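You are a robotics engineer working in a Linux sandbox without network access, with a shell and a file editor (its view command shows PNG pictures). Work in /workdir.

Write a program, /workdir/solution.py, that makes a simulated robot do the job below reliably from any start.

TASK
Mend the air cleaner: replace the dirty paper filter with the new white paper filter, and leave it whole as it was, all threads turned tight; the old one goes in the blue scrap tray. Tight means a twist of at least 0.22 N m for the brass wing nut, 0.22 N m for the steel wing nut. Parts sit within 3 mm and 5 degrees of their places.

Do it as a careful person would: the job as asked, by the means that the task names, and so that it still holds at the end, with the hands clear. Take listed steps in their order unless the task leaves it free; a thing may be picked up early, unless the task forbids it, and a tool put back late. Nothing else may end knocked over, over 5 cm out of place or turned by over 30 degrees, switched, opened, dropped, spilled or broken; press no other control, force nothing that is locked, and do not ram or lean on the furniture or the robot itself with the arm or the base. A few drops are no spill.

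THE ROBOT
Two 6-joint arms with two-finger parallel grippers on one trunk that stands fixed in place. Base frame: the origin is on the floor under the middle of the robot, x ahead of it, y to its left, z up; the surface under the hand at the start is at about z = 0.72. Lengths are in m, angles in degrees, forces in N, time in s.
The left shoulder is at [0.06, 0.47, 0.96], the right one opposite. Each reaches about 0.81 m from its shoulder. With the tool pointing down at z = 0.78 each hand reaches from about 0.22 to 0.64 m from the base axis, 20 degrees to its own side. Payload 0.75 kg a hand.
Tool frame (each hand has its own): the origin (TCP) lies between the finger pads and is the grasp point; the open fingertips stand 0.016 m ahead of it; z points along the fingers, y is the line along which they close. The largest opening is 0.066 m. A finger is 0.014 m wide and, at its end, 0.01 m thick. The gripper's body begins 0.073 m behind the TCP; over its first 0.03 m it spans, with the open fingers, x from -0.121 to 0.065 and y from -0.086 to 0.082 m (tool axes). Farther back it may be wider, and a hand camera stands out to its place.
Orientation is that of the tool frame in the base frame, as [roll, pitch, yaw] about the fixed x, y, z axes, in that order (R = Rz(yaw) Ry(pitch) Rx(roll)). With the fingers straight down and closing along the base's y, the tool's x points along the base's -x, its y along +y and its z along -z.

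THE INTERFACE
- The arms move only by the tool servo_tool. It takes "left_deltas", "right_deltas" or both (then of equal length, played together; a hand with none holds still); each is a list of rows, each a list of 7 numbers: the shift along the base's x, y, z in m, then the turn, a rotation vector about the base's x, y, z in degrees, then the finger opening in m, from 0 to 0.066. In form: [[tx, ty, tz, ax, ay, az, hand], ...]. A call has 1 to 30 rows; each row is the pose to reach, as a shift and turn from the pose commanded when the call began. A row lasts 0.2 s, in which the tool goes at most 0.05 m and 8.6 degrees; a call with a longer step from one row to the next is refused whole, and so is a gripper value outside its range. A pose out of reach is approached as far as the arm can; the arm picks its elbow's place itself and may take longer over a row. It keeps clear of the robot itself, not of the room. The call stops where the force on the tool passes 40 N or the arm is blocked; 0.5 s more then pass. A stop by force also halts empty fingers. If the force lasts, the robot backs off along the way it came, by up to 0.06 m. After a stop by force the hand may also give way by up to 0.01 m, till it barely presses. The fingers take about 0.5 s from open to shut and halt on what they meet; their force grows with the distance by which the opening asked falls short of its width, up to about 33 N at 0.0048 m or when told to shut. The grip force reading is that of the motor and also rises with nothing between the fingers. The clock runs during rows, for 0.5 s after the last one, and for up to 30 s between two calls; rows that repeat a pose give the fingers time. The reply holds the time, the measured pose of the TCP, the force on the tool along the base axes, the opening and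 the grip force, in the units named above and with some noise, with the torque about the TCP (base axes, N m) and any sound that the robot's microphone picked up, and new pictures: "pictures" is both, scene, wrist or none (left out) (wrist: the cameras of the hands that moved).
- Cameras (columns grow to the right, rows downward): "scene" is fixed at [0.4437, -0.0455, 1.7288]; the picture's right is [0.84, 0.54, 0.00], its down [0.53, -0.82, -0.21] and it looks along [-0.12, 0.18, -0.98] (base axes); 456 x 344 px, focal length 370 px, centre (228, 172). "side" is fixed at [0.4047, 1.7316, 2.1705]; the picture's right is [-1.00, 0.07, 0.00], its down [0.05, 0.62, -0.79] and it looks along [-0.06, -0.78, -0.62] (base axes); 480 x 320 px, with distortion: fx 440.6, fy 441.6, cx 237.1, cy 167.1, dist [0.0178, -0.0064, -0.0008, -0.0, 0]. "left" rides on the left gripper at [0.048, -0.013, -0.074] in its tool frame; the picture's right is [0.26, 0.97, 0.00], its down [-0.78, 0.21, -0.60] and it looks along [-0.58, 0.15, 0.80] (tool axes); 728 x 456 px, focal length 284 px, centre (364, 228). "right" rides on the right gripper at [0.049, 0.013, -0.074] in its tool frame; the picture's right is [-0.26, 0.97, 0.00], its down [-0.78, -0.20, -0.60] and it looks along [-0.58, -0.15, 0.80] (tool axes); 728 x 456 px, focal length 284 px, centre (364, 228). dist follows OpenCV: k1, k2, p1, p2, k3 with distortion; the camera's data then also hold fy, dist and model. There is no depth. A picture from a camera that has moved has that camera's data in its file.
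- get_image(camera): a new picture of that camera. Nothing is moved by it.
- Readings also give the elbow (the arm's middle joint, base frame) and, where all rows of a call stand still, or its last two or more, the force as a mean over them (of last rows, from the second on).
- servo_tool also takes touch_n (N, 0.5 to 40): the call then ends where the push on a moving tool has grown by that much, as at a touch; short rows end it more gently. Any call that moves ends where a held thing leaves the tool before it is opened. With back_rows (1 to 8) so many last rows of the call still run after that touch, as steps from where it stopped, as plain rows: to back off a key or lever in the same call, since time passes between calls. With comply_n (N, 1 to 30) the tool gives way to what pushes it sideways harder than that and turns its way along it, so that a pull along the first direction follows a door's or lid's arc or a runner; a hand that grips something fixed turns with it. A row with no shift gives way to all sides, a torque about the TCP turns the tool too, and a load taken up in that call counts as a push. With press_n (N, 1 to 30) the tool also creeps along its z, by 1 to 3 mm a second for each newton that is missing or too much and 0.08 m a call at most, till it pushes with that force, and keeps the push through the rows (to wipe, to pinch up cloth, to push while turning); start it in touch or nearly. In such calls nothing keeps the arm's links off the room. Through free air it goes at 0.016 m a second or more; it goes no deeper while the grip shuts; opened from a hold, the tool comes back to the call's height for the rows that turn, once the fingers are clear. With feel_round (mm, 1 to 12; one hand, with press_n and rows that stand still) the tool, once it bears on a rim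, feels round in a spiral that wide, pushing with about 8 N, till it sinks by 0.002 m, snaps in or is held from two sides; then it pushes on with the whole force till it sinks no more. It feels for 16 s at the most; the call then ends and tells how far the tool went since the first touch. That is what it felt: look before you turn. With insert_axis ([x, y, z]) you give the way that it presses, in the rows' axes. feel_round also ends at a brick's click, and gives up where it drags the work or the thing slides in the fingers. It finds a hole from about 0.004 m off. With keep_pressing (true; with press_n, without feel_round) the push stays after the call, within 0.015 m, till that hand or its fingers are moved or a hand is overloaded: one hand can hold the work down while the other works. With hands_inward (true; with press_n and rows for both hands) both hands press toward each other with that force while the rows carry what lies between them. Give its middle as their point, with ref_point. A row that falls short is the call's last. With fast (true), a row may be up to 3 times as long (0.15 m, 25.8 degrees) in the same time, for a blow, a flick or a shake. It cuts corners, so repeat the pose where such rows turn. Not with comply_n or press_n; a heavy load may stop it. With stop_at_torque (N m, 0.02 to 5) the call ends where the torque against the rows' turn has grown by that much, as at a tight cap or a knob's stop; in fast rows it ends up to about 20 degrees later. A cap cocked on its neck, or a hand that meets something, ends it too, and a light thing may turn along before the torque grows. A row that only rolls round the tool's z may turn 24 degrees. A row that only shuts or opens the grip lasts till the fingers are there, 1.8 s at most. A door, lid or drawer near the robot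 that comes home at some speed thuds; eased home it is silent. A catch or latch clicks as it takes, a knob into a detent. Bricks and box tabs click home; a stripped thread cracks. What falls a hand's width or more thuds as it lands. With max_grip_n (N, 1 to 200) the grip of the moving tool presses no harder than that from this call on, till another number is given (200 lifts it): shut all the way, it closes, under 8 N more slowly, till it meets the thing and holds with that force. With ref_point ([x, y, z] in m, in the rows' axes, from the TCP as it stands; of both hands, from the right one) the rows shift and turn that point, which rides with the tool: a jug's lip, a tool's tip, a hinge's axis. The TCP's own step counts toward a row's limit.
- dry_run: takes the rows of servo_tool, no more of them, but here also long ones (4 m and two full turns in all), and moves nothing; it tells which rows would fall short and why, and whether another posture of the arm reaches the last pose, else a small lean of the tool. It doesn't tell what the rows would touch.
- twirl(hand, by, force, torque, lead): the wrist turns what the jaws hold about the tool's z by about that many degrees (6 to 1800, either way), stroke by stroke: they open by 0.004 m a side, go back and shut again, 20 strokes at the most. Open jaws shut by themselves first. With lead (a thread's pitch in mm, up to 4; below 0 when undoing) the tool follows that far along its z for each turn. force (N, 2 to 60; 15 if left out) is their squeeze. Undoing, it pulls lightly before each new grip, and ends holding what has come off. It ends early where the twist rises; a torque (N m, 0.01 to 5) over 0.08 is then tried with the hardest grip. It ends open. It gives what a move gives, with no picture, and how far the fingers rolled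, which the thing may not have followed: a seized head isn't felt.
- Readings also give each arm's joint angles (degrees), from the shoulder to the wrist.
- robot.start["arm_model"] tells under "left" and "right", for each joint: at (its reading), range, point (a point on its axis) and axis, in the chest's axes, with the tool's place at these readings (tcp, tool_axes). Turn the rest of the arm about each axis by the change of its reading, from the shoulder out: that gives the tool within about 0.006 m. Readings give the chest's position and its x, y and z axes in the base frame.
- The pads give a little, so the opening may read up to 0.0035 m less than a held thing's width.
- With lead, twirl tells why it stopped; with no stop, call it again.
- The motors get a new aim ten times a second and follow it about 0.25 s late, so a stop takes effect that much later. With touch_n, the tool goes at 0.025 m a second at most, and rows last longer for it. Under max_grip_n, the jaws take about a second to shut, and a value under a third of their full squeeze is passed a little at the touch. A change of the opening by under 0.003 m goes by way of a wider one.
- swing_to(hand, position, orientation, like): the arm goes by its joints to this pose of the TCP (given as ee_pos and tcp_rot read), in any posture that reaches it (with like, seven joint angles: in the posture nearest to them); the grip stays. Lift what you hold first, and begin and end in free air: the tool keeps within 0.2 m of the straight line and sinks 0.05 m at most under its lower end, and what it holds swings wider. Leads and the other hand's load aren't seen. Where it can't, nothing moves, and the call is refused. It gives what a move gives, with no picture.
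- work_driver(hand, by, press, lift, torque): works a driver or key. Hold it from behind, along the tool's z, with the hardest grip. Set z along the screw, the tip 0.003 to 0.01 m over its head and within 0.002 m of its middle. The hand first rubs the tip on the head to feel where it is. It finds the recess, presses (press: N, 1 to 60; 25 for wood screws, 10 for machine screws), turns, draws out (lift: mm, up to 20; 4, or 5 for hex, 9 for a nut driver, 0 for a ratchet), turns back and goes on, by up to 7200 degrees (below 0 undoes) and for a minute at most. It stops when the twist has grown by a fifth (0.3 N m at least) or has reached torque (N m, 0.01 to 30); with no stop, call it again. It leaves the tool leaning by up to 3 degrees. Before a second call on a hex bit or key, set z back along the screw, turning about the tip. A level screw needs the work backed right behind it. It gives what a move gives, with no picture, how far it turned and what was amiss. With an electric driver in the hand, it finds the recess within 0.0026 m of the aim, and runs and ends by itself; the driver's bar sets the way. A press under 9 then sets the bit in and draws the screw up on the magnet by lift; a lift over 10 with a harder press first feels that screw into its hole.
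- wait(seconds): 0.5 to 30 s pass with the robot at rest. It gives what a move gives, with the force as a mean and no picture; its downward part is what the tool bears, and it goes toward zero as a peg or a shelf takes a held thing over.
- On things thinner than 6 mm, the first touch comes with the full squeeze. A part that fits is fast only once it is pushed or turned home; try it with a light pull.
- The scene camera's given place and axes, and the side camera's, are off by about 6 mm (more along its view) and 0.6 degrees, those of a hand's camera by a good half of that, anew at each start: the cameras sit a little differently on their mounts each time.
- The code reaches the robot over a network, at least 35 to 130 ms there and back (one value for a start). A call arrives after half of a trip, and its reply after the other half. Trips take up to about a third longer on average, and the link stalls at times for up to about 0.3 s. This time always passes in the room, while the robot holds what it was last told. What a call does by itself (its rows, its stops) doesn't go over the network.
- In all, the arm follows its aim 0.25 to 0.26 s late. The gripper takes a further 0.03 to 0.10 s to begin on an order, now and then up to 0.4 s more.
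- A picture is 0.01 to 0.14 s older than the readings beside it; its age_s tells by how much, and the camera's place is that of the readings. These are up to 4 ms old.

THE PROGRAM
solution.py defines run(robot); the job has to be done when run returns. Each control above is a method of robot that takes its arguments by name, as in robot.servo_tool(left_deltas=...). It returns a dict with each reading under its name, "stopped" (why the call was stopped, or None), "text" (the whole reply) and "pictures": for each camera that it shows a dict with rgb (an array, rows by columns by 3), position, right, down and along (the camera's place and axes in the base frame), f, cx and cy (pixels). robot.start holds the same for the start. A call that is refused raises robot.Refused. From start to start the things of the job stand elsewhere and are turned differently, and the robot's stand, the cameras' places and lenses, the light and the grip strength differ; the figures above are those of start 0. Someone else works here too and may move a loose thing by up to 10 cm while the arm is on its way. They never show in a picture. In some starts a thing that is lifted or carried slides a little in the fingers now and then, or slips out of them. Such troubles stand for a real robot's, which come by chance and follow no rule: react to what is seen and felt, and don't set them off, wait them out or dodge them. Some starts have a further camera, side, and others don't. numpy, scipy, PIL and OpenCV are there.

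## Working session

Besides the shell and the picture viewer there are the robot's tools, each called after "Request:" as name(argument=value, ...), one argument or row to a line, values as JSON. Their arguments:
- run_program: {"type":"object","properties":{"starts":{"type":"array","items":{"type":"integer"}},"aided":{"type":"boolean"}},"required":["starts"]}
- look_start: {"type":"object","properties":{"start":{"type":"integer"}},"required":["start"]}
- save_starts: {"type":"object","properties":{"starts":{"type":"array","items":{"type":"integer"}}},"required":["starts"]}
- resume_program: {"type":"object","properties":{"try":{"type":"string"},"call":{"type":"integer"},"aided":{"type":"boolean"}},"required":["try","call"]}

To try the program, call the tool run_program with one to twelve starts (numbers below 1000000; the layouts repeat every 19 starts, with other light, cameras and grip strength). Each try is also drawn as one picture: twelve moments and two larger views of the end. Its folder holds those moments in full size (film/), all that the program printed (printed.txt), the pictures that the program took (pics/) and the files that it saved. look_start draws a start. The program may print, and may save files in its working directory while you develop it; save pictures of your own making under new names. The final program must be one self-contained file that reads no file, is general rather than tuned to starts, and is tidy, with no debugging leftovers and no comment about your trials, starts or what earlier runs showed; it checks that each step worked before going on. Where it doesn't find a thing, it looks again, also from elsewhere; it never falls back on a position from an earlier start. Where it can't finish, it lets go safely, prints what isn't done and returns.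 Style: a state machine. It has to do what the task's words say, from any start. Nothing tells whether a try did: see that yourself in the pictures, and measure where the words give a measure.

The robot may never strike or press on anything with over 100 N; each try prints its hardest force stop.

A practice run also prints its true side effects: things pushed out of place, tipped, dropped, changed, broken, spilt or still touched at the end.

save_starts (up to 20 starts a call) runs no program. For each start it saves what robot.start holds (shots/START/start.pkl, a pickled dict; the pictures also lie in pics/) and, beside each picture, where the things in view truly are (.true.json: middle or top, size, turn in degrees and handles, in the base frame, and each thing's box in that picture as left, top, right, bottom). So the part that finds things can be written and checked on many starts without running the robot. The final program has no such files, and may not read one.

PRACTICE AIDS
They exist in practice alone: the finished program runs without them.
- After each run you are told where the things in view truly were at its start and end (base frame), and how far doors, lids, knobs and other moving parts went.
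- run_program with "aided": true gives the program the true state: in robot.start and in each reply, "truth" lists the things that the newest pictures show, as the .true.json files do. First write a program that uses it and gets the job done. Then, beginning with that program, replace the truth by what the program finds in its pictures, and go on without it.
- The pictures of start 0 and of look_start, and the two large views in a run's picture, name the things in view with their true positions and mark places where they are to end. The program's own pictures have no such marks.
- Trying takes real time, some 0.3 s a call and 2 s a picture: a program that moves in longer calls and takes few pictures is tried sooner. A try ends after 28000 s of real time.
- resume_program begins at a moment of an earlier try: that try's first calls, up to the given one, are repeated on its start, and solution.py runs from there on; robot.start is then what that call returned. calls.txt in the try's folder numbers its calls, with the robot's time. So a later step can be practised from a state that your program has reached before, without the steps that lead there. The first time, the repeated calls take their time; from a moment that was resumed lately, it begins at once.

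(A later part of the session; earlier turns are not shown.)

Request:
run_program(
  starts=[173,175,181,183,185,169,147,71,184,170],
  aided=true,
)

```text
start 173: the program ran to its end; ended at 1266 s after 733 calls; force stops 0; side effects: none; picture: runs/049_start173/film.png
truly, at the start (base frame, m): white paper filter middle [0.438, 0.138, 0.75], turned 160.0 degrees; air cleaner cover middle [0.305, 0.1, 0.837], turned -90.0 degrees; steel wing nut middle [0.305, 0.1, 0.897], turned -90.0 degrees; scrap top [0.3, -0.1, 0.724], turned -90.0 degrees; blue scrap tray middle [0.3, -0.1, 0.735], turned -90.0 degrees; air cleaner base middle [0.305, 0.1, 0.81], turned -90.0 degrees
truly, at the end (base frame, m): white paper filter middle [0.3, 0.103, 0.816], turned -157.0 degrees; air cleaner cover middle [0.301, 0.103, 0.837], turned -87.0 degrees; steel wing nut middle [0.3, 0.104, 0.897], turned -101.0 degrees; dirty paper filter middle [0.302, -0.097, 0.754], turned -91.0 degrees; scrap top [0.3, -0.1, 0.724], turned -90.0 degrees; microfibre cloth middle [0.341, -0.421, 0.723]
291 LIFT_OFF: the dirty filter has slipped out of the fingers
292 RECOVER: the right arm stopped: stopped in row 1 (right hand): the held thing left the tool; the commanded pose is now the measured one
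733 the air cleaner is mended

start 175: the program ran to its end; ended at 1498 s after 863 calls; force stops 0; side effects: none; picture: runs/049_start175/film.png
truly, at the start (base frame, m): white paper filter middle [0.35, 0.269, 0.75], turned -111.0 degrees; air cleaner cover middle [0.355, 0.05, 0.837], turned -90.0 degrees; steel wing nut middle [0.355, 0.05, 0.897], turned -90.0 degrees; scrap top [0.35, -0.15, 0.724], turned -90.0 degrees; air cleaner base middle [0.355, 0.05, 0.81], turned -90.0 degrees; blue scrap tray middle [0.35, -0.15, 0.735], turned -90.0 degrees; torch middle [0.595, -0.28, 0.742], turned -90.0 degrees
truly, at the end (base frame, m): white paper filter middle [0.355, 0.048, 0.816], turned -116.0 degrees; air cleaner cover middle [0.356, 0.049, 0.837], turned -84.0 degrees; steel wing nut middle [0.355, 0.049, 0.897], turned 79.0 degrees; dirty paper filter middle [0.352, -0.148, 0.754], turned -46.0 degrees; scrap top [0.35, -0.15, 0.724], turned -90.0 degrees; microfibre cloth middle [0.391, -0.471, 0.723]
296 LIFT_OFF: the dirty filter has slipped out of the fingers
297 RECOVER: the right arm stopped: stopped in row 1 (right hand): the held thing left the tool; the commanded pose is now the measured one
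543 PICK_UP: the foam sleeve is not where it was
582 PICK_UP: the fingers do not get down beside the foam sleeve
818 TIGHTEN: the left arm stopped: out of reach
863 the air cleaner is mended

start 181: the program ran to its end; ended at 1146 s after 670 calls; force stops 0; side effects: none; picture: runs/049_start181/film.png
truly, at the start (base frame, m): white paper filter middle [0.428, 0.299, 0.75], turned -90.0 degrees; air cleaner cover middle [0.305, 0.1, 0.837], turned -90.0 degrees; steel wing nut middle [0.305, 0.1, 0.897], turned -90.0 degrees; scrap top [0.3, -0.1, 0.724], turned -90.0 degrees; blue scrap tray middle [0.3, -0.1, 0.735], turned -90.0 degrees; air cleaner base middle [0.305, 0.1, 0.81], turned -90.0 degrees
truly, at the end (base frame, m): white paper filter middle [0.306, 0.099, 0.816], turned -120.0 degrees; air cleaner cover middle [0.306, 0.098, 0.837], turned -85.0 degrees; steel wing nut middle [0.306, 0.099, 0.897], turned 65.0 degrees; dirty paper filter middle [0.301, -0.113, 0.754], turned -104.0 degrees; scrap top [0.3, -0.1, 0.724], turned -90.0 degrees; microfibre cloth middle [0.34, -0.421, 0.723]
670 the air cleaner is mended

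start 183: the program ran to its end; ended at 1226 s after 708 calls; force stops 0; side effects: none; picture: runs/049_start183/film.png
truly, at the start (base frame, m): white paper filter middle [0.493, 0.135, 0.75], turned 88.0 degrees; air cleaner cover middle [0.355, 0.05, 0.837], turned -90.0 degrees; steel wing nut middle [0.355, 0.05, 0.897], turned -90.0 degrees; scrap top [0.35, -0.15, 0.724], turned -90.0 degrees; blue scrap tray middle [0.35, -0.15, 0.735], turned -90.0 degrees; air cleaner base middle [0.355, 0.05, 0.81], turned -90.0 degrees
truly, at the end (base frame, m): white paper filter middle [0.355, 0.049, 0.816], turned 74.0 degrees; air cleaner cover middle [0.356, 0.049, 0.837], turned -88.0 degrees; steel wing nut middle [0.356, 0.049, 0.897], turned 86.0 degrees; dirty paper filter middle [0.35, -0.149, 0.754], turned -103.0 degrees; scrap top [0.35, -0.15, 0.724], turned -90.0 degrees; microfibre cloth middle [0.391, -0.471, 0.723]
333 PICK_UP: the left arm stopped: stopped in row 5 (left hand): the held thing left the tool; the commanded pose is now the measured one
708 the air cleaner is mended

start 185: the program ran to its end; ended at 1466 s after 788 calls; force stops 0; side effects: none; picture: runs/049_start185/film.png
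truly, at the start (base frame, m): white paper filter middle [0.472, 0.217, 0.75], turned -150.0 degrees; air cleaner cover middle [0.455, -0.05, 0.837], turned -90.0 degrees; steel wing nut middle [0.455, -0.05, 0.897], turned -90.0 degrees; scrap top [0.45, -0.25, 0.724], turned -90.0 degrees; air cleaner base middle [0.455, -0.05, 0.81], turned -90.0 degrees; blue scrap tray middle [0.45, -0.25, 0.735], turned -90.0 degrees
truly, at the end (base frame, m): white paper filter middle [0.458, -0.049, 0.816], turned -172.0 degrees; air cleaner cover middle [0.458, -0.049, 0.837], turned -87.0 degrees; steel wing nut middle [0.457, -0.05, 0.897], turned -8.0 degrees; dirty paper filter middle [0.453, -0.249, 0.754], turned -103.0 degrees; scrap top [0.45, -0.25, 0.724], turned -90.0 degrees; microfibre cloth middle [0.491, -0.571, 0.723]
631 PICK_UP: the steel wing nut is not where it was
788 the air cleaner is mended

start 169: the program ran to its end; ended at 1387 s after 743 calls; force stops 0; side effects: none; picture: runs/049_start169/film.png
truly, at the start (base frame, m): white paper filter middle [0.339, 0.23, 0.75], turned -105.0 degrees; air cleaner cover middle [0.405, 0.0, 0.837], turned -90.0 degrees; steel wing nut middle [0.405, 0.0, 0.897], turned -90.0 degrees; scrap top [0.4, -0.2, 0.724], turned -90.0 degrees; blue scrap tray middle [0.4, -0.2, 0.735], turned -90.0 degrees; air cleaner base middle [0.405, 0.0, 0.81], turned -90.0 degrees
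truly, at the end (base frame, m): white paper filter middle [0.407, 0.001, 0.816], turned -118.0 degrees; air cleaner cover middle [0.406, -0.001, 0.837], turned -86.0 degrees; steel wing nut middle [0.406, 0.0, 0.897], turned 69.0 degrees; dirty paper filter middle [0.4, -0.198, 0.754], turned -103.0 degrees; scrap top [0.4, -0.2, 0.724], turned -90.0 degrees; microfibre cloth middle [0.441, -0.521, 0.723]
634 PICK_UP: the steel wing nut is not where it was
743 the air cleaner is mended

start 147: the program ran to its end; ended at 1389 s after 804 calls; force stops 0; side effects: none; picture: runs/049_start147/film.png
truly, at the start (base frame, m): white paper filter middle [0.472, 0.217, 0.75], turned -150.0 degrees; air cleaner cover middle [0.455, -0.05, 0.837], turned -90.0 degrees; steel wing nut middle [0.455, -0.05, 0.897], turned -90.0 degrees; scrap top [0.45, -0.25, 0.724], turned -90.0 degrees; air cleaner base middle [0.455, -0.05, 0.81], turned -90.0 degrees; blue scrap tray middle [0.45, -0.25, 0.735], turned -90.0 degrees
truly, at the end (base frame, m): white paper filter middle [0.455, -0.064, 0.816], turned 173.0 degrees; brass wing nut middle [0.456, -0.065, 0.855], turned -101.0 degrees; air cleaner cover middle [0.456, -0.064, 0.837], turned -87.0 degrees; steel wing nut middle [0.456, -0.065, 0.897], turned 169.0 degrees; dirty paper filter middle [0.451, -0.248, 0.754], turned -102.0 degrees; scrap top [0.45, -0.25, 0.724], turned -90.0 degrees; microfibre cloth middle [0.49, -0.571, 0.723]
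52 LIFT_OFF: the right arm stopped: stopped in row 2 (right hand): the held thing left the tool; the commanded pose is now the measured one
804 the air cleaner is mended

start 71: the program ran to its end; ended at 1862 s after 1176 calls; force stops 0; side effects: none; picture: runs/049_start71/film.png
truly, at the start (base frame, m): white paper filter middle [0.472, 0.217, 0.75], turned -150.0 degrees; air cleaner cover middle [0.455, -0.05, 0.837], turned -90.0 degrees; steel wing nut middle [0.455, -0.05, 0.897], turned -90.0 degrees; scrap top [0.45, -0.25, 0.724], turned -90.0 degrees; air cleaner base middle [0.455, -0.05, 0.81], turned -90.0 degrees; blue scrap tray middle [0.45, -0.25, 0.735], turned -90.0 degrees
truly, at the end (base frame, m): white paper filter middle [0.458, -0.051, 0.816], turned -168.0 degrees; air cleaner cover middle [0.456, -0.05, 0.837], turned -86.0 degrees; steel wing nut middle [0.457, -0.051, 0.897], turned -45.0 degrees; dirty paper filter middle [0.452, -0.248, 0.754], turned -106.0 degrees; scrap top [0.451, -0.25, 0.724], turned -90.0 degrees; microfibre cloth middle [0.49, -0.571, 0.723]
385 PUT_ON: the new filter meets something on the cleaner
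625 PICK_UP: the fingers do not get down beside the cover
730 CHECK: the cover is not on its seat
862 PUT_ON: the cover does not pass along the stud
966 PUT_ON: the cover does not pass along the stud
1176 the air cleaner is mended

start 184: the program ran to its end; ended at 1404 s after 747 calls; force stops 0; side effects: none; picture: runs/049_start184/film.png
truly, at the start (base frame, m): white paper filter middle [0.363, 0.135, 0.75], turned 26.0 degrees; air cleaner cover middle [0.428, -0.067, 0.837], turned -45.0 degrees; steel wing nut middle [0.428, -0.067, 0.897], turned -45.0 degrees; scrap top [0.566, -0.212, 0.724], turned -45.0 degrees; air cleaner base middle [0.428, -0.067, 0.81], turned -45.0 degrees; blue scrap tray middle [0.566, -0.212, 0.735], turned -45.0 degrees
truly, at the end (base frame, m): white paper filter middle [0.428, -0.067, 0.816], turned 23.0 degrees; air cleaner cover middle [0.428, -0.067, 0.837], turned -46.0 degrees; steel wing nut middle [0.428, -0.067, 0.897], turned -17.0 degrees; dirty paper filter middle [0.569, -0.211, 0.754], turned -20.0 degrees; scrap top [0.566, -0.212, 0.724], turned -45.0 degrees
truly, parts that move: pliers jaw turns from 0 (shut) to 32 (open) degrees: 0 at the start, 0 to 0 on the way, 0 at the end
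735 CHECK: the steel wing nut is not on its seat
747 the air cleaner is mended

start 170: the program ran to its end; ended at 1295 s after 698 calls; force stops 0; side effects: none; picture: runs/049_start170/film.png
truly, at the start (base frame, m): white paper filter middle [0.534, 0.111, 0.75], turned -100.0 degrees; air cleaner cover middle [0.405, -0.05, 0.837], turned -90.0 degrees; steel wing nut middle [0.405, -0.05, 0.897], turned -90.0 degrees; scrap top [0.4, -0.25, 0.724], turned -90.0 degrees; blue scrap tray middle [0.4, -0.25, 0.735], turned -90.0 degrees; air cleaner base middle [0.405, -0.05, 0.81], turned -90.0 degrees
truly, at the end (base frame, m): white paper filter middle [0.407, -0.049, 0.816], turned -120.0 degrees; yellow foam sleeve middle [0.406, -0.049, 0.812], turned -92.0 degrees; brass wing nut middle [0.406, -0.049, 0.855], turned 7.0 degrees; air cleaner cover middle [0.408, -0.049, 0.837], turned -87.0 degrees; steel wing nut middle [0.406, -0.049, 0.897], turned -170.0 degrees; dirty paper filter middle [0.401, -0.249, 0.754], turned -106.0 degrees; scrap top [0.401, -0.249, 0.724], turned -90.0 degrees; microfibre cloth middle [0.441, -0.571, 0.723]
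465 PICK_UP: the foam sleeve is not where it was
698 the air cleaner is mended
```

```bash
cd /workdir; cat tr.sh tq.sh; grep -h nudge runs/049_*/trace.txt | cut -c1-220; grep -c BUG runs/049_*/trace.txt
```

```text
#!/bin/bash
# tr.sh run from to [width]
cd /workdir; awk -v a=${2:-0} -v b=${3:-99999} '{n=($1=="==")?$2:$1; if (n ~ /^[0-9]+$/) cur=n+0; if (cur>=a && cur<=b) print}' runs/$1*/trace.txt | sed 's/  */ /g; s/\[ /[/g; s/ \]/]/g' | cut -c1-${4:-230}
#!/bin/bash
# compact trace: truth lines reduced to the parts on the stud
cd /workdir; ./tr.sh $1 $2 $3 400 | grep -v ' turn False' | python3 -c "
import sys,re
for l in sys.stdin:
    l=l.rstrip()
    if l.startswith(' T '):
        k=[x.strip() for x in l[3:].split('|') if '@' in x]
        if k and '$4'!='n': print('    T',' | '.join(k))
    else: print(re.sub(r'site \[.*?\] y\S+ sag \[.*?\] ','',l).replace('array','')[:200])"
 48 nudge -0.0025 in 3 z [913.5, 913.7, 911.0, 912.6] F [5.5, 7.8, -0.5]
 502 nudge -0.0025 in 5 z [879.4, 879.4, 879.3, 878.3, 873.7, 874.9] F [10.5, 10.4, 2.0]
 516 nudge -0.0025 in 4 z [876.7, 876.4, 875.9, 872.9, 875.4] F [0.0, -2.0, -0.7]
 769 nudge -0.0025 in 2 z [916.1, 913.9, 913.1] F [13.6, 13.2, 1.7]
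runs/049_start147/trace.txt:0
runs/049_start169/trace.txt:0
runs/049_start170/trace.txt:0
runs/049_start173/trace.txt:0
runs/049_start175/trace.txt:0
runs/049_start181/trace.txt:0
runs/049_start183/trace.txt:0
runs/049_start184/trace.txt:0
runs/049_start185/trace.txt:0
runs/049_start71/trace.txt:0
```

```bash
cd /workdir && ./tr.sh 049_start173 265 335 230
```

```text
 267 inspect ok site [302.9 101.8 722.1] y-88.5 sag [-0. 1.5 0.] dirty[-0.7 -0.5 62.9] 0.88 0.96 0.96 d0.9
 T steel [416 251] z0 t0 y-68.0 | brass [298 252] z0 t0 y-131.0 | cover [466 9] z0 t0 | foam [358 343] z0 t0 | dirty@[0 1] z66 t0 | white [438 138] z0 t0 | base [0.305, 0.1] y-90.0
 269 inspect ok site [303.1 101.8 721.4] y-88.5 sag [0.1 1.5 0.] dirty[-0.7 -0.4 65.] 0.89 0.97 0.97 d0.92
 T steel [416 251] z0 t0 y-68.0 | brass [298 252] z0 t0 y-131.0 | cover [466 9] z0 t0 | foam [358 343] z0 t0 | dirty@[0 1] z66 t0 | white [438 138] z0 t0 | base [0.305, 0.1] y-90.0
 271 inspect ok site [303.3 101.7 721.1] y-88.6 sag [0. 1.5 0.] dirty[-0.7 -0.4 65.5] 0.94 0.95 0.95 d0.9
 T steel [416 251] z0 t0 y-68.0 | brass [298 252] z0 t0 y-131.0 | cover [466 9] z0 t0 | foam [358 343] z0 t0 | dirty@[0 1] z66 t0 | white [438 138] z0 t0 | base [0.305, 0.1] y-90.0
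 272 trim 1 rounds left [2.8 0.4 0.9]
 274 slide True off [0.8 0.4 -0.6] F [1.7, 2.8, 3.3]
 279 trim 5 rounds left [1. 0.1 0.2]
 280 grip (0, 16) w 0.0451 f 16.1
== 281 LIFT_OFF dirty filter sim 517 real 894
 282 inspect ok site [303.5 101.7 721.3] y-88.6 sag [0.1 1.4 0.] HELD [-0.8 0. 65.8] tilt [-0.1 0.1] hold [-19.3 -0.3 58.5] H0.89/1 0.95 0.95 0.95
 T steel [416 251] z0 t0 y-68.0 | brass [298 252] z0 t0 y-131.0 | cover [466 9] z0 t0 | foam [358 343] z0 t0 | dirty@[0 1] z66 t0 | white [438 138] z0 t0 | base [0.305, 0.1] y-90.0
 291 slide TROUBLE off [0.3 -0.3 -67.4] F [2.2, 4.8, -4.1] h 125.6
LIFT_OFF: the dirty filter has slipped out of the fingers
== 291 RECOVER dirty filter sim 527 real 915
RECOVER: the right arm stopped: stopped in row 1 (right hand): the held thing left the tool; the commanded pose is now the measured one
== 292 RECOVER dirty filter sim 528 real 916
 294 grip (0.066,) w 0.0658 f 0.1
== 295 SURVEY dirty filter sim 533 real 922
 300 inspect ok site [298.7 104.2 719.2] y-88.0 sag [-0.8 1.3 0.] dirty[-0.4 0.8 65.1] 0.92 0.93 0.93 d0.94
 T steel [416 251] z0 t0 y-68.0 | brass [298 252] z0 t0 y-131.0 | cover [466 9] z0 t0 | foam [358 343] z0 t0 | dirty@[1 0] z66 t0 | white [438 138] z0 t0 | base [0.305, 0.1] y-90.0
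 300 bears dirty filter True [0.2 0.4 -0.] 0.93 0.93 0.93 0.93 d0.95
== 300 CHOOSE dirty filter sim 542 real 936
 plan right lean 28 take -88 None leave -87 [0.3006 -0.0805 0.724]
== 300 GRASP dirty filter sim 542 real 937
 302 inspect ok site [303.7 101.6 722.6] y-88.7 sag [0.3 1.6 0.] dirty[-0.1 0.6 63.1] 0.9 0.97 0.97 d0.92
 T steel [416 251] z0 t0 y-68.0 | brass [298 252] z0 t0 y-131.0 | cover [466 9] z0 t0 | foam [358 343] z0 t0 | dirty@[1 0] z66 t0 | white [438 138] z0 t0 | base [0.305, 0.1] y-90.0
 304 inspect ok site [304.3 101.3 722.] y-88.9 sag [0.3 1.5 0.] dirty[-0.3 0.5 64.4] 0.95 0.95 0.95 d0.99
 T steel [416 251] z0 t0 y-68.0 | brass [298 252] z0 t0 y-131.0 | cover [466 9] z0 t0 | foam [358 343] z0 t0 | dirty@[1 0] z66 t0 | white [438 138] z0 t0 | base [0.305, 0.1] y-90.0
 306 inspect ok site [304.3 101.3 721.8] y-88.8 sag [0.4 1.5 0.] dirty[-0.2 0.6 65.1] 0.97 0.96 0.96 d0.99
 T steel [416 251] z0 t0 y-68.0 | brass [298 252] z0 t0 y-131.0 | cover [466 9] z0 t0 | foam [358 343] z0 t0 | dirty@[1 0] z66 t0 | white [438 138] z0 t0 | base [0.305, 0.1] y-90.0
 306 trim 0 rounds left [0.1 0.8 0.3]
 309 slide True off [-0.1 0.8 0.4] F [0.8, 2.4, 4.1]
 314 trim 5 rounds left [0.9 0.2 0.1]
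 315 grip (0, 16) w 0.0448 f 16.5
== 316 LIFT_OFF dirty filter sim 566 real 973
 317 inspect ok site [304.5 101.2 721.6] y-89.0 sag [0.4 1.6 0.] HELD [-0.6 -0.1 66.4] tilt [0.2 0.2] hold [-26.6 0.1 56.3] H0.9/1 0.9 0.9 0.9
 T steel [416 251] z0 t0 y-68.0 | brass [298 252] z0 t0 y-131.0 | cover [466 9] z0 t0 | foam [358 343] z0 t0 | dirty@[0 1] z66 t0 | white [438 138] z0 t0 | base [0.305, 0.1] y-90.0
```

```bash
cd /workdir && ./tq.sh 049_start175 280 305; echo ------; ./tr.sh 049_start183 315 380 230 | grep -v "^ T "; echo -----; ./tr.sh 049_start147 15 110 230 | grep -v " turn False"
```

```text
 280 trim 1 rounds left [1.8 0.5 0.6]
 283 slide True off [-0.5 0.6 -0.4] F [1.7, 1.9, 3.5]
 284 trim 1 rounds left [1.9 0.5 0.1]
 285 grip (0, 16) w 0.044 f 14.9
== 286 LIFT_OFF dirty filter sim 540 real 1014
 287 inspect ok HELD [0.2 0.6 65.7] tilt [-0.1 -0.] hold [-14.3 -1. 54.3] H0.86/1 0.97 0.98 0.98
    T dirty@[1 0] z66 t0
 296 slide TROUBLE off [-0.2 -0.3 -75.1] F [0.3, -0.1, -4.8] h 117.9
LIFT_OFF: the dirty filter has slipped out of the fingers
== 296 RECOVER dirty filter sim 550 real 1035
RECOVER: the right arm stopped: stopped in row 1 (right hand): the held thing left the tool; the commanded pose is now the measured one
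== 297 RECOVER dirty filter sim 551 real 1037
 299 grip (0.066,) w 0.0664 f 0.1
== 300 SURVEY dirty filter sim 556 real 1042
 305 inspect ok dirty[0.3 0.7 65.8] 0.9 0.96 0.96 d0.95
    T dirty@[1 0] z66 t0
 305 bears dirty filter True [0.3 0.7 -0.2] 0.96 0.96 d0.95
== 305 CHOOSE dirty filter sim 564 real 1054
 plan right lean 28 take -145 None leave -98 [0.3629 -0.1438 0.724]
== 305 GRASP dirty filter sim 564 real 1055
------
 316 bench (array([352.7, -152.3, 721.2]), 0) 0.98 T dirty [350 -149] z4 t0 | base [0.355, 0.05] y-90.0
== 317 CHOOSE dirty filter sim 543 real 991
 plan left lean 20 take 117 [0.4912 0.1353 0.7221] leave 100 None
== 317 PICK_UP new filter sim 543 real 991
 322 bench (array([493.8, 136.9, 721.5]), 0) 0.99 T white [493 135] z0 t0 | base [0.355, 0.05] y-90.0
 324 bench (array([494. , 136.7, 722.]), 0) 0.97 T white [493 135] z0 t0 | base [0.355, 0.05] y-90.0
 326 bench (array([494. , 136.7, 722.1]), 0) 0.93 T white [493 135] z0 t0 | base [0.355, 0.05] y-90.0
 326 trim 0 rounds left [0.2 0.9 0.1]
 329 slide True off [-0.2 0.2 0.7] F [1.9, -0.2, 3.4]
 330 trim 1 rounds left [0.6 0.2 0.6]
 331 grip (0, 16) w 0.0448 f 15.5
PICK_UP: the left arm stopped: stopped in row 5 (left hand): the held thing left the tool; the commanded pose is now the measured one
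== 333 RECOVER new filter sim 568 real 1025
 335 grip (0.066,) w 0.0662 f 0.1
== 336 SURVEY new filter sim 571 real 1029
 341 inspect ok site [354.7 46.3 717.8] y-87.7 sag [2.5 -1.8 0.] new f[0. 0. 66.] 0.62 0.62 0.46 0.94 0.94 n0.27!
 341 crooked new filter False [0. 0. 66.] ax [0. 0. 1.] 0.94 0.94 0.94 0.94 n0.43!
 341 bears new filter False n0.43!
 342 inspect ok site [351.3 39.6 714.7] y-87.8 sag [2.3 -0.6 0.] 0.87 0.84 0.84
 347 inspect None site [351.3 39.6 714.7] y-87.8 sag [2.4 0.9 0.] new f[0. 0. 66.] 0.58 0.46 0.44 0.36 0.44 0.33 0.45 0.45 0.42
 348 crooked new filter False [0. 0. 66.] ax [0. 0. 1.] 0.31 0.56 0.57 0.61 n0.36!
 348 bears new filter False n0.36!
 349 inspect ok site [357.2 49.6 721.7] y-88.8 sag [2.4 1. 0.] 0.93 0.93 0.93
 353 loose left at [295.2 111. 720.] None 
 355 loose left at [480.5 129.6 720.] (array([494.1, 136.6, 719.5]), array([0.01, -0. , 1.])) 0.96
 355 search new filter (array([494.1, 136.6, 719.5]), array([0.01, -0. , 1.]), 0) T white [495 137] z0 t0 | base [0.355, 0.05] y-90.0
== 355 CHOOSE new filter sim 606 real 1088
 plan left lean 20 take 117 [0.4941 0.1366 0.7225] leave 100 None
== 355 PICK_UP new filter sim 606 real 1089
 358 bench (array([495.5, 139.4, 721.6]), 0) 0.99 T white [495 137] z0 t0 | base [0.355, 0.05] y-90.0
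 360 bench (array([495.9, 139.3, 721.8]), 0) 0.97 T white [495 137] z0 t0 | base [0.355, 0.05] y-90.0
 362 bench (array([496.1, 139. , 722.1]), 0) 0.95 T white [495 137] z0 t0 | base [0.355, 0.05] y-90.0
 362 trim 0 rounds left [0. 0.1 0.]
 365 slide True off [0. -0.3 -1.] F [2.5, -0.3, 4.2]
 365 trim 0 rounds left [1.3 0.4 0.5]
 366 grip (0, 16) w 0.0446 f 15.5
 369 hold [-17.7 -0.6 57.] ax [19.7 0.6] w 0.0446 H0.96/1 T white [494 138] z24 t1 | base [0.355, 0.05] y-90.0
== 369 PUT_ON new filter sim 623 real 1114
 371 inspect ok site [354.8 52.6 724.5] y-87.9 sag [2. 0.9 0.] HELD [-36.9 -99.7 206.9] tilt [-0.6 -0.1] hold [-17.8 -0.8 56.9] H0.97/1 0.93 0.92 0.92
 373 inspect ok site [355.1 49.2 724.7] y-88.4 sag [2. 0.7 0.] HELD [-4.8 -0.6 203.6] tilt [-0.3 -0.] hold [-17.6 -0.7 57.] H0.96/1 1.0 1.0 1.0
 379 slide True off [0.4 -0.2 -0.5] F [2.0, -0.3, 4.4] h 154.5
 380 inspect ok site [355.3 49.1 724.8] y-88.1 sag [2. 0.7 0.] HELD [-0.1 0.2 154.4] tilt [0.2 -0.1] hold [-17.7 -0.8 57.] H0.96/1 1.0 1.0 1.0
-----
 18 inspect ok site [454.6 -50.3 721.7] y-88.2 sag [-2.6 1. 0.] cover[-0.2 0.1 66.1] steel[-0.2 -0. 168.3] 0.87 0.98 0.98 c0.93 s0.82
 T steel@[0 0] z168 t0 y-90.0 | cover@[0 0] z66 t0 | white [472 217] z0 t0 | base [0.455, -0.05] y-90.0
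 20 inspect ok site [454.8 -50.2 721.5] y-88.0 sag [-2.6 0.9 0.] cover[-0. 0. 66.1] steel[-0.4 0.1 167.6] 0.94 0.99 0.99 c0.95 s0.89
 T steel@[0 0] z168 t0 y-90.0 | cover@[0 0] z66 t0 | white [472 217] z0 t0 | base [0.455, -0.05] y-90.0
 22 inspect ok site [454.6 -50.2 721.3] y-88.0 sag [-2.6 0.9 0.] cover[0. 0. 66.2] steel[0.1 0. 168.1] 0.96 0.99 0.99 c0.96 s0.87
 T steel@[0 0] z168 t0 y-90.0 | cover@[0 0] z66 t0 | white [472 217] z0 t0 | base [0.455, -0.05] y-90.0
 22 trim 0 rounds left [0. 0. 0.8]
 24 slide True off [-0.4 -0. -6.9] F [17.0, 17.7, -0.1]
 34 trim 10 rounds left [0.2 0.6 0.8]
 35 grip (0, 200.0) w 0.0138 f 31.5
== 36 UNSCREW steel wing nut sim 67 real 128
 45 grip (0.046,) w 0.0461 f 0.0
 48 nudge -0.0025 in 3 z [913.5, 913.7, 911.0, 912.6] F [5.5, 7.8, -0.5]
 49 grip (0, 200.0) w 0.0134 f 30.9
== 50 LIFT_OFF steel wing nut sim 102 real 210
 51 inspect ok site [455.3 -50. 721.] y-87.8 sag [-2.8 0.7 0.] cover[0. 0.5 66.3] HELD [1.2 4.5 181.] tilt [0.1 -0.3] hold [3.9 -2.7 15.5] H0.61/24 0.95 1.0 1.0 c0.92
 T steel@[0 0] z170 t0 y-47.0 | cover@[1 0] z66 t0 | white [472 217] z0 t0 | base [0.455, -0.05] y-90.0
 52 slide TROUBLE off [2.5 1. -4.8] F [9.7, 7.6, 3.2] h 188.2
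LIFT_OFF: the right arm stopped: stopped in row 2 (right hand): the held thing left the tool; the commanded pose is now the measured one
== 52 RECOVER steel wing nut sim 131 real 314
 54 grip (0.046,) w 0.0457 f 0.0
== 55 SURVEY steel wing nut sim 135 real 319
 60 inspect ok site [449.1 -49.2 720.3] y-87.8 sag [-3.2 1. 0.] cover[0.3 0.6 66.7] steel[0.5 -0.6 171.1] 0.87 0.9 0.9 c0.92 s0.97
 T steel@[0 0] z170 t0 y-55.0 | cover@[1 1] z66 t0 | white [472 217] z0 t0 | base [0.455, -0.05] y-90.0
 60 bears steel wing nut True [-0.4 0. 1.6] 0.92 0.92 0.92 0.92 s0.97
== 60 CHOOSE steel wing nut sim 142 real 331
 plan right lean -2 take 47 None leave 19 [0.58 -0.29 0.72]
== 60 GRASP steel wing nut sim 142 real 331
 62 inspect ok site [454.9 -49.6 721.5] y-87.3 sag [-2.5 0.8 0.] cover[-0.4 1. 66.6] steel[-0.4 -0.3 169.1] 0.82 0.96 0.96 c0.95 s0.88
 T steel@[0 0] z170 t0 y-55.0 | cover@[1 1] z66 t0 | white [472 217] z0 t0 | base [0.455, -0.05] y-90.0
 64 inspect ok site [454.5 -50.2 721.] y-87.5 sag [-2.5 0.7 0.] cover[-0.4 1. 66.6] steel[-0.1 -0.1 170.1] 0.96 0.96 0.96 c0.97 s0.88
 T steel@[0 0] z170 t0 y-55.0 | cover@[1 1] z66 t0 | white [472 217] z0 t0 | base [0.455, -0.05] y-90.0
 66 inspect ok site [454.7 -49.9 720.9] y-87.8 sag [-2.6 0.8 0.] cover[-0.4 1. 66.5] steel[-0. -0.1 170.2] 0.97 0.99 0.99 c0.98 s0.91
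 T steel@[0 0] z170 t0 y-55.0 | cover@[1 1] z66 t0 | white [472 217] z0 t0 | base [0.455, -0.05] y-90.0
 67 trim 1 rounds left [0.5 0.8 0.6]
 69 slide True off [1.7 -0. -0.2] F [17.5, 17.9, 2.4]
 79 trim 10 rounds left [1. 0.4 0.1]
 80 grip (0, 200.0) w 0.0135 f 30.7
== 81 UNSCREW steel wing nut sim 174 real 376
== 110 LIFT_OFF steel wing nut sim 266 real 534
```

```bash
cd /workdir && ./tr.sh 049_start147 36 50 230; ./tr.sh 049_start147 81 112 230 | grep -v "^ T"; cat t/uns.py; python3 t/uns.py 049_start147 22 50 right
```

```text
== 36 UNSCREW steel wing nut sim 67 real 128
 37 turn False roll -89.4 tw -0.05 w 0.0138 at [-0. -0.4 187.7] F [5.0, 4.2, -0.7]
 39 turn False roll -89.8 tw -0.03 w 0.0137 at [-0. -0.5 184.7] F [-9.7, -8.4, -4.2]
 41 turn False roll -89.2 tw -0.03 w 0.0137 at [0.5 -0.6 186.4] F [3.4, 3.5, -0.1]
 43 turn False roll -89.3 tw -0.06 w 0.0129 at [-0.4 0.1 187.8] F [-10.2, -9.2, -3.5]
 45 grip (0.046,) w 0.0461 f 0.0
 48 nudge -0.0025 in 3 z [913.5, 913.7, 911.0, 912.6] F [5.5, 7.8, -0.5]
 49 grip (0, 200.0) w 0.0134 f 30.9
 50 turn False roll -89.5 tw -0.06 w 0.0029 at [-0. -0.2 196.1] F [13.3, 14.1, 6.5]
== 50 LIFT_OFF steel wing nut sim 102 real 210
== 81 UNSCREW steel wing nut sim 174 real 376
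 82 turn False roll -89.4 tw -0.03 w 0.0135 at [-0.6 -0.4 189.8] F [10.7, 10.4, 2.0]
 84 turn False roll -89.6 tw -0.09 w 0.0135 at [-0.6 -0.8 185.5] F [9.7, 10.9, 1.2]
 86 turn False roll -89.0 tw -0.01 w 0.013 at [-0.4 -0.7 186.6] F [15.2, 13.9, 5.1]
 88 turn False roll -89.4 tw -0.10 w 0.013 at [-1.7 0.2 188.6] F [3.7, 3.9, 0.8]
 90 turn False roll -89.4 tw -0.08 w 0.013 at [-1.6 -0.3 190.7] F [-12.3, -12.9, -6.6]
 92 turn False roll -89.4 tw -0.08 w 0.013 at [-1.5 -0.1 191.3] F [-2.9, -1.9, 0.2]
 94 turn False roll -89.1 tw -0.04 w 0.013 at [-1.6 -0.1 192.1] F [8.4, 8.2, 5.5]
 96 turn False roll -89.0 tw -0.05 w 0.013 at [-1.3 -0.8 190.9] F [-10.8, -11.5, -3.7]
 98 turn False roll -89.5 tw -0.02 w 0.013 at [-1.6 -0.5 191.] F [7.4, 8.0, 1.2]
 100 turn False roll -89.5 tw -0.04 w 0.0129 at [-1.8 -0.6 191.8] F [-7.2, -8.1, -0.3]
 102 turn False roll -89.5 tw -0.01 w 0.0129 at [-1.2 -0.6 192.9] F [14.5, 14.6, 6.5]
 104 turn False roll -89.2 tw 0.00 w 0.0129 at [-1.8 -0. 192.2] F [7.3, 7.0, 2.2]
 106 turn False roll -89.2 tw -0.03 w 0.0129 at [-1.9 -0.4 192.8] F [-1.2, -1.0, 0.8]
 108 turn False roll -89.5 tw 0.03 w 0.0129 at [-1.6 -1.2 194.7] F [3.7, 4.0, -0.2]
 110 turn False roll 0.5 tw -0.02 w 0.013 at [-1.6 -0.6 196.] F [2.7, 3.1, 1.8]
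== 110 LIFT_OFF steel wing nut sim 266 real 534
 111 inspect ok site [451.7 -50.2 721.] y-87.3 sag [-2.2 1.7 0.] cover[0.2 -0.1 66.4] HELD [-0.2 1.4 177.2] tilt [-0.3 0.6] hold [0.3 0.1 18.6] H0.86/1 0.79 0.79 0.81 0.91 0.91 c0.94
exec(open('/workdir/off.py').read())
run,a,b=sys.argv[1],int(sys.argv[2]),int(sys.argv[3]); side=sys.argv[4]
L=pickle.load(open(f'runs/{run}/log.pkl','rb'))
for n in range(a,b):
    name,k,o=L[n-1]
    if name!='servo_tool': print(n,name); continue
    rows=np.array(k[side+'_deltas']); 
    T={t['name']:t for t in o.get('truth',[])}
    print(n,len(rows),(rows[-1,:3]*1000).round(1),rows[-1,3:6].round(0),rows[-1,6],k.get('stop_at_torque',''),'|',(np.array(o[side+'_ee_pos'])*1000).round(1),o[side+'_tcp_rot'],'F',o[side+'_contact_force'],'M',o[side+'_moment'],'w',o[side+'_width'],'J',np.array(o[side+'_joint angles'])[[1,3,5,6]],o['stopped'] or '',extra(o)[:100] if o['stopped'] else '')
22 get_image
23 2 [0.3 0.3 8.1] [ 1. -1.  0.] 0.046  | [453.9 -50.5 908. ] [179.3, 2.7, -87.2] F [15.5, 16.2, 0.6] M [-0.19, 0.14, 0.0] w 0.0462 J [ 51.2  37.7  89.8 -46.9]  
24 2 [-0.1 -0.1 -6.5] [-0. -0. -0.] 0.046  | [454.1 -50.3 901.9] [179.3, 2.7, -87.2] F [17.0, 17.7, -0.1] M [-0.24, 0.2, -0.04] w 0.0462 J [ 51.1  39.   88.6 -47. ]  
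25 2 [-0.1 -0.1 -1.8] [-0.  0.  0.] 0.046  | [453.8 -50.7 899.6] [179.3, 2.7, -87.2] F [17.1, 19.1, 1.9] M [-0.21, 0.19, -0.04] w 0.0462 J [ 51.   39.5  88.2 -47. ]  
26 2 [0.2 0.2 5.7] [ 0. -0. -0.] 0.046  | [454.4 -50.2 902.4] [179.5, 2.8, -87.1] F [-0.9, -1.6, -6.4] M [0.27, -0.18, -0.02] w 0.0462 J [ 51.   39.2  88.4 -47. ]  
27 2 [-0.5 -0.5 -0.2] [-0.  0.  0.] 0.046  | [454.5 -50.1 904.2] [179.6, 2.9, -87.1] F [15.4, 15.0, 0.6] M [-0.05, -0.04, 0.03] w 0.0462 J [ 50.8  39.1  88.4 -47. ]  
28 2 [0.  0.  1.1] [ 0. -0.  0.] 0.046  | [454.4 -50.1 904.5] [179.6, 2.9, -87.1] F [8.8, 8.8, -2.4] M [0.14, -0.21, 0.04] w 0.0462 J [ 50.8  39.1  88.4 -47. ]  
29 2 [0.  0.  1.3] [ 0. -0.  0.] 0.046  | [453.8 -50.6 904.7] [179.5, 2.8, -87.1] F [1.1, 0.8, -4.5] M [0.18, -0.25, -0.01] w 0.0462 J [ 50.7  39.1  88.6 -47. ]  
30 2 [0.  0.1 1.9] [ 0. -0. -0.] 0.046  | [453.6 -50.8 907.3] [179.5, 2.8, -87.1] F [-1.4, -2.1, -5.8] M [0.17, -0.22, 0.01] w 0.0462 J [ 50.7  38.7  89.1 -47. ]  
31 2 [-0.1 -0.1 -0.6] [-0.  0.  0.] 0.046  | [453.6 -50.7 907.8] [179.5, 2.8, -87.1] F [10.8, 12.2, 0.3] M [-0.23, 0.12, 0.03] w 0.0462 J [ 50.7  38.7  89.1 -47. ]  
32 2 [-0. -0. -0.] [-0.  0.  0.] 0.046  | [453.6 -50.5 908.1] [179.5, 2.8, -87.1] F [1.3, 0.6, -4.3] M [0.09, -0.18, 0.02] w 0.0462 J [ 50.6  38.7  89.1 -47. ]  
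33 2 [-0.1 -0.1 -0. ] [-0.  0.  0.] 0.046  | [453.6 -50.5 908.3] [179.5, 2.8, -87.1] F [18.2, 18.2, 2.1] M [-0.24, 0.16, 0.02] w 0.0462 J [ 50.6  38.7  89.1 -47. ]  
34 2 [0.1 0.1 0. ] [ 0. -0. -0.] 0.046  | [453.5 -50.4 908.6] [179.6, 2.9, -87.1] F [2.1, 1.6, -3.2] M [0.05, -0.07, 0.01] w 0.0462 J [ 50.6  38.8  89.1 -47. ]  
35 2 [0. 0. 0.] [0. 0. 0.] 0.0  | [454.6 -50.6 908.9] [179.8, 3.0, -87.1] F [18.7, 18.9, 1.9] M [-0.27, 0.26, 0.06] w 0.0138 J [ 50.4  39.   88.7 -47. ]  
36 1 [ 2.  -0.7 -9.5] [-1.  0.  0.] 0.0  | [454.6 -50.6 908.9] [179.9, 3.1, -87.1] F [3.4, 3.4, -0.1] M [-0.29, 0.28, -0.02] w 0.0138 J [ 50.3  39.2  88.5 -47. ]  
37 6 [0. 0. 0.] [-1. -4. 43.] 0.0 0.8 | [454.6 -50.6 909. ] [-178.0, 2.3, -44.6] F [5.0, 4.2, -0.7] M [-0.05, 0.29, -0.05] w 0.0138 J [ 50.3  39.2  88.5 -89.5]  
38 13 [ 0.  -0.   0.1] [   4.   15. -179.] 0.0  | [454.4 -50.4 905.4] [178.0, -2.3, 135.8] F [3.4, 4.2, -0.4] M [-0.11, 0.07, -0.05] w 0.0138 J [50.3 40.  87.8 90.1]  
39 23 [0. 0. 0.] [ -4. -15. 179.] 0.0 0.8 | [454.6 -50.7 906. ] [-178.3, 2.3, -44.2] F [-9.7, -8.4, -4.2] M [0.19, -0.17, -0.03] w 0.0137 J [ 50.6  39.1  88.5 -89.9]  
40 13 [-0.  -0.   1.5] [   4.   15. -179.] 0.0  | [454.4 -50.1 907.2] [178.1, -2.4, 135.8] F [14.9, 16.4, 5.0] M [-0.33, 0.23, -0.02] w 0.0137 J [50.5 39.1 88.5 90.1]  
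41 9 [0. 0. 0.] [ -4. -15. 179.] 0.0 0.25 | [455.1 -50.8 907.7] [-178.2, 2.5, -44.9] F [3.4, 3.5, -0.1] M [-0.12, 0.13, -0.03] w 0.0137 J [ 50.6  38.9  88.7 -89.2]  
42 13 [ 0.1 -0.1  1.1] [   4.   15. -179.] 0.0  | [454.9 -50.8 908.7] [178.1, -2.3, 135.7] F [14.4, 14.8, 3.9] M [-0.28, 0.26, -0.06] w 0.0137 J [50.5 38.8 88.8 90.1]  
43 9 [0. 0. 0.] [ -4. -15. 179.] 0.0 0.25 | [454.2 -50.1 909.1] [-178.1, 2.4, -44.7] F [-10.2, -9.2, -3.5] M [0.17, -0.16, -0.06] w 0.0129 J [ 50.4  39.   88.6 -89.3]  
44 13 [-0.2  0.2  0.5] [   4.   15. -179.] 0.0  | [454.3 -49.9 915.5] [177.9, -2.3, 135.9] F [-3.6, -5.0, -0.2] M [0.13, -0.11, 0.01] w 0.0053 J [50.2 38.1 89.5 90.1]  
45 2 [0. 0. 0.] [0. 0. 0.] 0.046  | [455.  -48.8 913.5] [177.5, -2.4, 135.9] F [-4.4, -3.8, -2.0] M [0.22, -0.17, -0.03] w 0.0461 J [50.2 38.5 88.7 90.1]  
46 1 [-0.  -0.1 -1.4] [-0.  0.  0.] 0.046  | [455.  -49.  913.7] [177.5, -2.4, 135.9] F [-10.6, -10.6, -3.2] M [0.25, -0.2, -0.05] w 0.0461 J [50.2 38.5 88.8 90.1]  
47 1 [-0.1 -0.1 -1.4] [-0.  0. -0.] 0.046  | [454.7 -49.5 911. ] [177.7, -2.4, 135.9] F [-7.9, -7.8, -2.5] M [0.18, -0.11, -0.04] w 0.0461 J [50.2 38.9 88.6 90.1]  
48 1 [0.3 0.3 8.1] [ 1. -1. -0.] 0.046  | [454.2 -49.5 912.6] [177.7, -2.4, 135.9] F [5.5, 7.8, -0.5] M [0.03, -0.03, -0.01] w 0.0461 J [50.2 38.6 88.9 90.1]  
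49 2 [0. 0. 0.] [0. 0. 0.] 0.0  | [453.9 -49.9 912.8] [177.9, -2.4, 135.9] F [4.4, 4.4, 0.7] M [0.0, -0.09, -0.06] w 0.0134 J [50.2 38.6 89.  90.1]  
```

```bash
cd /workdir && ./tr.sh 049_start147 440 540 230 | grep -v "^ T"; ./tr.sh 049_start147 700 810 230 | grep -v "^ T"; grep -o "base \[[^]]*\] y[-0-9.]*" runs/049_start147/trace.txt | uniq -c
```

```text
 444 trim 10 rounds left [2.6 0.6 0.1]
 445 dip F [-3.8, 3.1, 1.4] h 75.7 at [-0.1 0.5 132.7]
 449 slide False off [-0.6 0.2 6.] F [-1.5, 1.8, 9.3] h 65.0
 451 grip (0.066,) w 0.0659 f 0.0
== 452 CHECK new filter sim 758 real 1357
 455 inspect ok site [447.5 -59.5 718.3] y-90.9 sag [-1.4 1.9 0.] new f[-0.1 -0.3 65.] 0.84 0.89 0.89 n0.92
 455 bears new filter True [-0.3 -0.5 -0.5] 0.9 0.89 0.9 0.9 n0.94
== 455 CHOOSE new filter sim 765 real 1368
 plan right lean -2 take 22 [0.5676 -0.1803 0.7246] leave 47 None
== 455 PICK_UP brass wing nut sim 765 real 1368
 460 bench (array([566.8, -178.4, 719.2]), 7) 0.95 T brass [566 -180] z0 t0 y6.0 | base [0.453, -0.049] y-88.0
 462 bench (array([566.8, -180.2, 720.5]), 7) 0.92 T brass [566 -180] z0 t0 y6.0 | base [0.453, -0.049] y-88.0
 464 bench (array([566.6, -180.8, 721.6]), 7) 0.91 T brass [566 -180] z0 t0 y6.0 | base [0.453, -0.049] y-88.0
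 466 trim 2 rounds left [3.3 0.7 0.8]
 467 slide True off [0.3 0.7 -0.4] F [-18.4, -10.6, 2.9]
 473 trim 6 rounds left [0.3 0.2 0.2]
 474 grip (0, 200.0) w 0.0148 f 31.0
 477 hold [-0.1 -0. 20.1] ax [-1.4 -0.2] w 0.0148 H0.95/1 T brass [562 -181] z28 t1 y3.0 | base [0.453, -0.049] y-88.0
== 477 PUT_ON brass wing nut sim 793 real 1405
 479 inspect ok site [452.3 -48.7 721.] y-85.9 sag [-2.8 0.7 0.] new f[-0.3 0.2 64.2] HELD [9.8 -6. 204.] tilt [-1. -0.5] hold [0.3 0.1 19.5] H0.96/1 0.96 1.0 1.0 n0.9
 482 inspect ok site [453.3 -48.5 721.1] y-85.9 sag [-2.7 0.7 0.] new f[-0.3 0.1 64.1] HELD [0.1 -2.1 183.6] tilt [-0.3 0.3] hold [0.4 0. 19.4] H0.92/1 0.94 0.98 0.98 n0.89
 483 trim 1 rounds left [0. 0.3 0.2]
 484 dip F [-15.3, -15.2, -3.3] h 172.7 at [1.3 -0.1 172.7]
 489 slide True off [-0.4 -0.8 -4.8] F [6.2, 6.1, 3.3] h 139.0
 493 slide False off [0.1 -0.6 6.7] F [4.5, 4.4, 12.7] h 133.5
== 494 TIGHTEN brass wing nut sim 815 real 1448
 495 turn False roll 89.6 tw 0.07 w 0.0146 at [1.5 -0.8 157.3] F [10.3, 9.9, 8.6]
 497 grip (0.046,) w 0.0455 f 0.1
 502 nudge -0.0025 in 5 z [879.4, 879.4, 879.3, 878.3, 873.7, 874.9] F [10.5, 10.4, 2.0]
 503 grip (0, 200.0) w 0.0149 f 31.4
 504 turn False roll 89.7 tw 0.06 w 0.0149 at [0.7 -2.1 152.8] F [-16.9, -19.1, -3.7]
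 506 turn False roll 89.2 tw 0.01 w 0.0149 at [0.6 -2. 150.4] F [-10.4, -10.3, -1.6]
 508 turn False roll 89.6 tw 0.10 w 0.0149 at [0.6 -1.8 152.] F [-1.8, -2.8, 0.2]
 510 turn False roll 89.7 tw 0.02 w 0.0148 at [0.3 -1.6 152.] F [-4.4, -4.4, 0.4]
 512 grip (0.046,) w 0.046 f 0.0
 516 nudge -0.0025 in 4 z [876.7, 876.4, 875.9, 872.9, 875.4] F [0.0, -2.0, -0.7]
 517 grip (0, 200.0) w 0.0146 f 31.3
 518 turn True roll 34.0 tw 0.02 w 0.0055 at [1.4 -1.6 155.6] F [6.4, 7.8, 2.5]
 701 inspect ok site [453.7 -67.8 719.8] y-96.9 sag [-1.9 0.4 0.] new f[-0.5 -0.4 66.3] brass[-0.5 0.2 124.4] foam [-0.9 0.6 68.7] HELD [1.4 -0.2 97.2] tilt [-0.2 0.3] hold [-35.7 0.4 103.1] H0.9/1 1.0 1.0 1.0 n0.0! b0.0! f0.0!
 711 trim 10 rounds left [1.1 0.5 0.1]
 712 dip F [1.9, 1.0, 3.5] h 88.2 at [0.3 0.2 173.2]
 714 slide True off [1.5 0.2 -0.5] F [1.3, 2.2, 3.7] h 77.5
 715 inspect ok site [454.2 -68.4 719.9] y-97.2 sag [-1.8 0.4 0.] new f[-0.5 -0.4 66.3] brass[-0.5 0.2 124.4] foam [-0.9 0.6 68.7] HELD [-1.3 1. 77.2] tilt [0.2 -0.1] hold [-35.8 0.4 103.1] H0.89/1 1.0 1.0 1.0 n0.0! b0.0! f0.0!
 717 inspect ok site [454.4 -68.5 719.9] y-97.1 sag [-1.9 0.4 0.] new f[-0.5 -0.4 66.3] brass[-0.5 0.2 124.4] foam [-0.9 0.6 68.7] HELD [0. 1.5 72.3] tilt [-0.2 -0.1] hold [-35.7 0.3 103.2] H0.89/1 1.0 1.0 1.0 n0.0! b0.0! f0.0!
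 720 trim 3 rounds left [0.4 0.4 0.3]
 721 dip F [-5.8, -7.4, 4.2] h 66.2 at [0.8 -1.3 66.2]
 723 slide False off [0.5 0.4 6.8] F [2.7, 1.8, 11.3] h 65.8
 725 grip (0.066,) w 0.0659 f 0.0
== 726 CHECK cover sim 1189 real 2140
 729 inspect ok site [451.8 -63.3 720.1] y-96.8 sag [-2.7 0.9 0.] cover[0. 0.2 66.3] 0.94 0.97 0.97 c0.94
 729 bears cover True [0.3 0. 0.8] 0.97 0.97 c0.93
== 729 CHOOSE cover sim 1196 real 2155
 plan right lean 0 take -3 [0.5813 -0.2905 0.7214] leave 46 None
== 729 PICK_UP steel wing nut sim 1196 real 2155
 731 bench (array([581.2, -290.1, 716.4]), -3) 0.93 T steel [579 -289] z0 t0 y176.0 | base [0.455, -0.065] y-98.0
 733 bench (array([580.1, -290.5, 721.5]), -3) 0.88 T steel [579 -289] z0 t0 y176.0 | base [0.455, -0.065] y-98.0
 735 bench (array([580.2, -290.6, 722.1]), -3) 0.89 T steel [579 -289] z0 t0 y176.0 | base [0.455, -0.065] y-98.0
 735 trim 0 rounds left [0. 0. 0.7]
 737 slide True off [-0.1 0.2 -0.] F [3.0, 1.4, 3.1]
 737 trim 0 rounds left [0. 0.2 0.]
 738 grip (0, 200.0) w 0.0136 f 31.3
 741 hold [0.5 0.2 18.2] ax [0. -0.2] w 0.0136 H0.91/1 T steel [574 -291] z23 t1 y176.0 | base [0.455, -0.065] y-98.0
== 741 PUT_ON steel wing nut sim 1212 real 2183
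 743 inspect ok site [456.1 -64.1 721.] y-95.8 sag [-2.8 0.6 0.] cover[-0.5 0.5 66.8] HELD [-1.9 -1.6 209.] tilt [0.8 -0.6] hold [-0.1 0.1 19.3] H0.95/1 0.9 1.0 1.0 c0.92
 746 inspect ok site [456. -64.4 721.] y-96.1 sag [-2.8 0.7 0.] cover[-0.5 0.5 66.6] HELD [-0.1 0.3 183.3] tilt [-0.4 0.2] hold [-0.4 0.1 19.8] H0.88/6 0.96 1.0 1.0 c0.94
 746 trim 0 rounds left [2.4 0.2 0.]
 747 dip F [-3.3, -2.8, 5.0] h 173.5 at [0. 0.1 173.5]
 749 slide False off [0.3 -0.1 5.4] F [6.3, 8.1, 17.4] h 173.4
== 750 TIGHTEN steel wing nut sim 1231 real 2230
 751 turn False roll 89.4 tw 0.05 w 0.0136 at [-0.2 -1.1 192.8] F [-3.6, -4.0, -0.6]
 753 turn False roll 89.3 tw 0.08 w 0.0136 at [-1.7 0. 186.6] F [-5.1, -4.6, -4.5]
 755 turn False roll 89.3 tw 0.04 w 0.0136 at [-1.1 -0.8 187.9] F [-10.4, -9.7, -2.7]
 757 turn False roll 89.4 tw 0.07 w 0.0136 at [-1.3 -0.6 190.3] F [-4.8, -4.9, -2.5]
 759 turn False roll 89.2 tw 0.10 w 0.0135 at [-0.7 -0.8 193.7] F [12.2, 11.7, 5.2]
 761 turn False roll 89.3 tw 0.02 w 0.0135 at [-1.3 -0.5 193.1] F [5.0, 4.4, -0.2]
 763 turn False roll 89.2 tw 0.07 w 0.0135 at [-0.7 -0.6 192.] F [-7.5, -7.6, -2.7]
 765 turn False roll 89.6 tw 0.05 w 0.0127 at [-0.5 -1. 191.] F [-3.6, -3.4, -0.2]
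 767 grip (0.046,) w 0.0464 f 0.2
 769 nudge -0.0025 in 2 z [916.1, 913.9, 913.1] F [13.6, 13.2, 1.7]
 770 grip (0, 200.0) w 0.0135 f 31.3
 771 turn False roll 89.3 tw 0.09 w 0.0051 at [-1.1 -0.4 194.9] F [-1.4, -0.8, -2.1]
 773 turn False roll 89.4 tw 0.07 w 0.0127 at [-0.7 -0.9 192.5] F [8.7, 7.6, 1.3]
 775 turn False roll 89.3 tw 0.06 w 0.0127 at [-1. -0.8 191.2] F [4.3, 4.2, -1.0]
 777 turn False roll 89.6 tw 0.04 w 0.0127 at [-0.9 -1.2 189.7] F [-11.0, -9.4, -3.8]
 779 turn True roll 59.9 tw 0.03 w 0.0128 at [-0.8 -0.8 189.9] F [8.6, 7.4, 5.1]
 795 creep True idle 0.07 [(62.5, 0.17), (65.6, 0.13), (68.8, 0.29), (71.3, 0.28), (73.7, 0.32), (75.5, 0.35), (77.6, 0.35), (79.2, 0.38), (80.8, 0.39), (82.5, 0.44), (83.7, 0.48), (84.8, 0.45), (86.1, 0.45), (87.1, 0.51), (87.8, 
 796 grip (0.046,) w 0.0457 f 0.1
 798 grip (0.046,) w 0.0457 f 0.0
== 799 CHECK steel wing nut sim 1380 real 2639
 800 inspect ok site [455.7 -65.1 721.1] y-96.1 sag [-2.8 0.7 0.] cover[-0.3 0.4 66.4] steel[-0.3 -0.2 168.8] 0.93 0.98 0.98 c0.95 s0.85
 800 bears steel wing nut True [-0.3 -0.2 1.] 0.96 0.96 s0.84
== 800 CHOOSE steel wing nut sim 1380 real 2644
 plan right lean 0 take -3 [0.5813 -0.2905 0.7214] leave 46 None
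== 800 LEAVE sim 1380 real 2644
 801 grip (0.066,) w 0.0659 f 0.0
 802 grip (0.066,) w 0.0654 f 0.0
the air cleaner is mended
     11 base [0.455, -0.05] y-90.0
     22 base [0.454, -0.049] y-89.0
     29 base [0.453, -0.049] y-88.0
     33 base [0.455, -0.065] y-98.0
      1 base [0.456, -0.065] y-98.0
```

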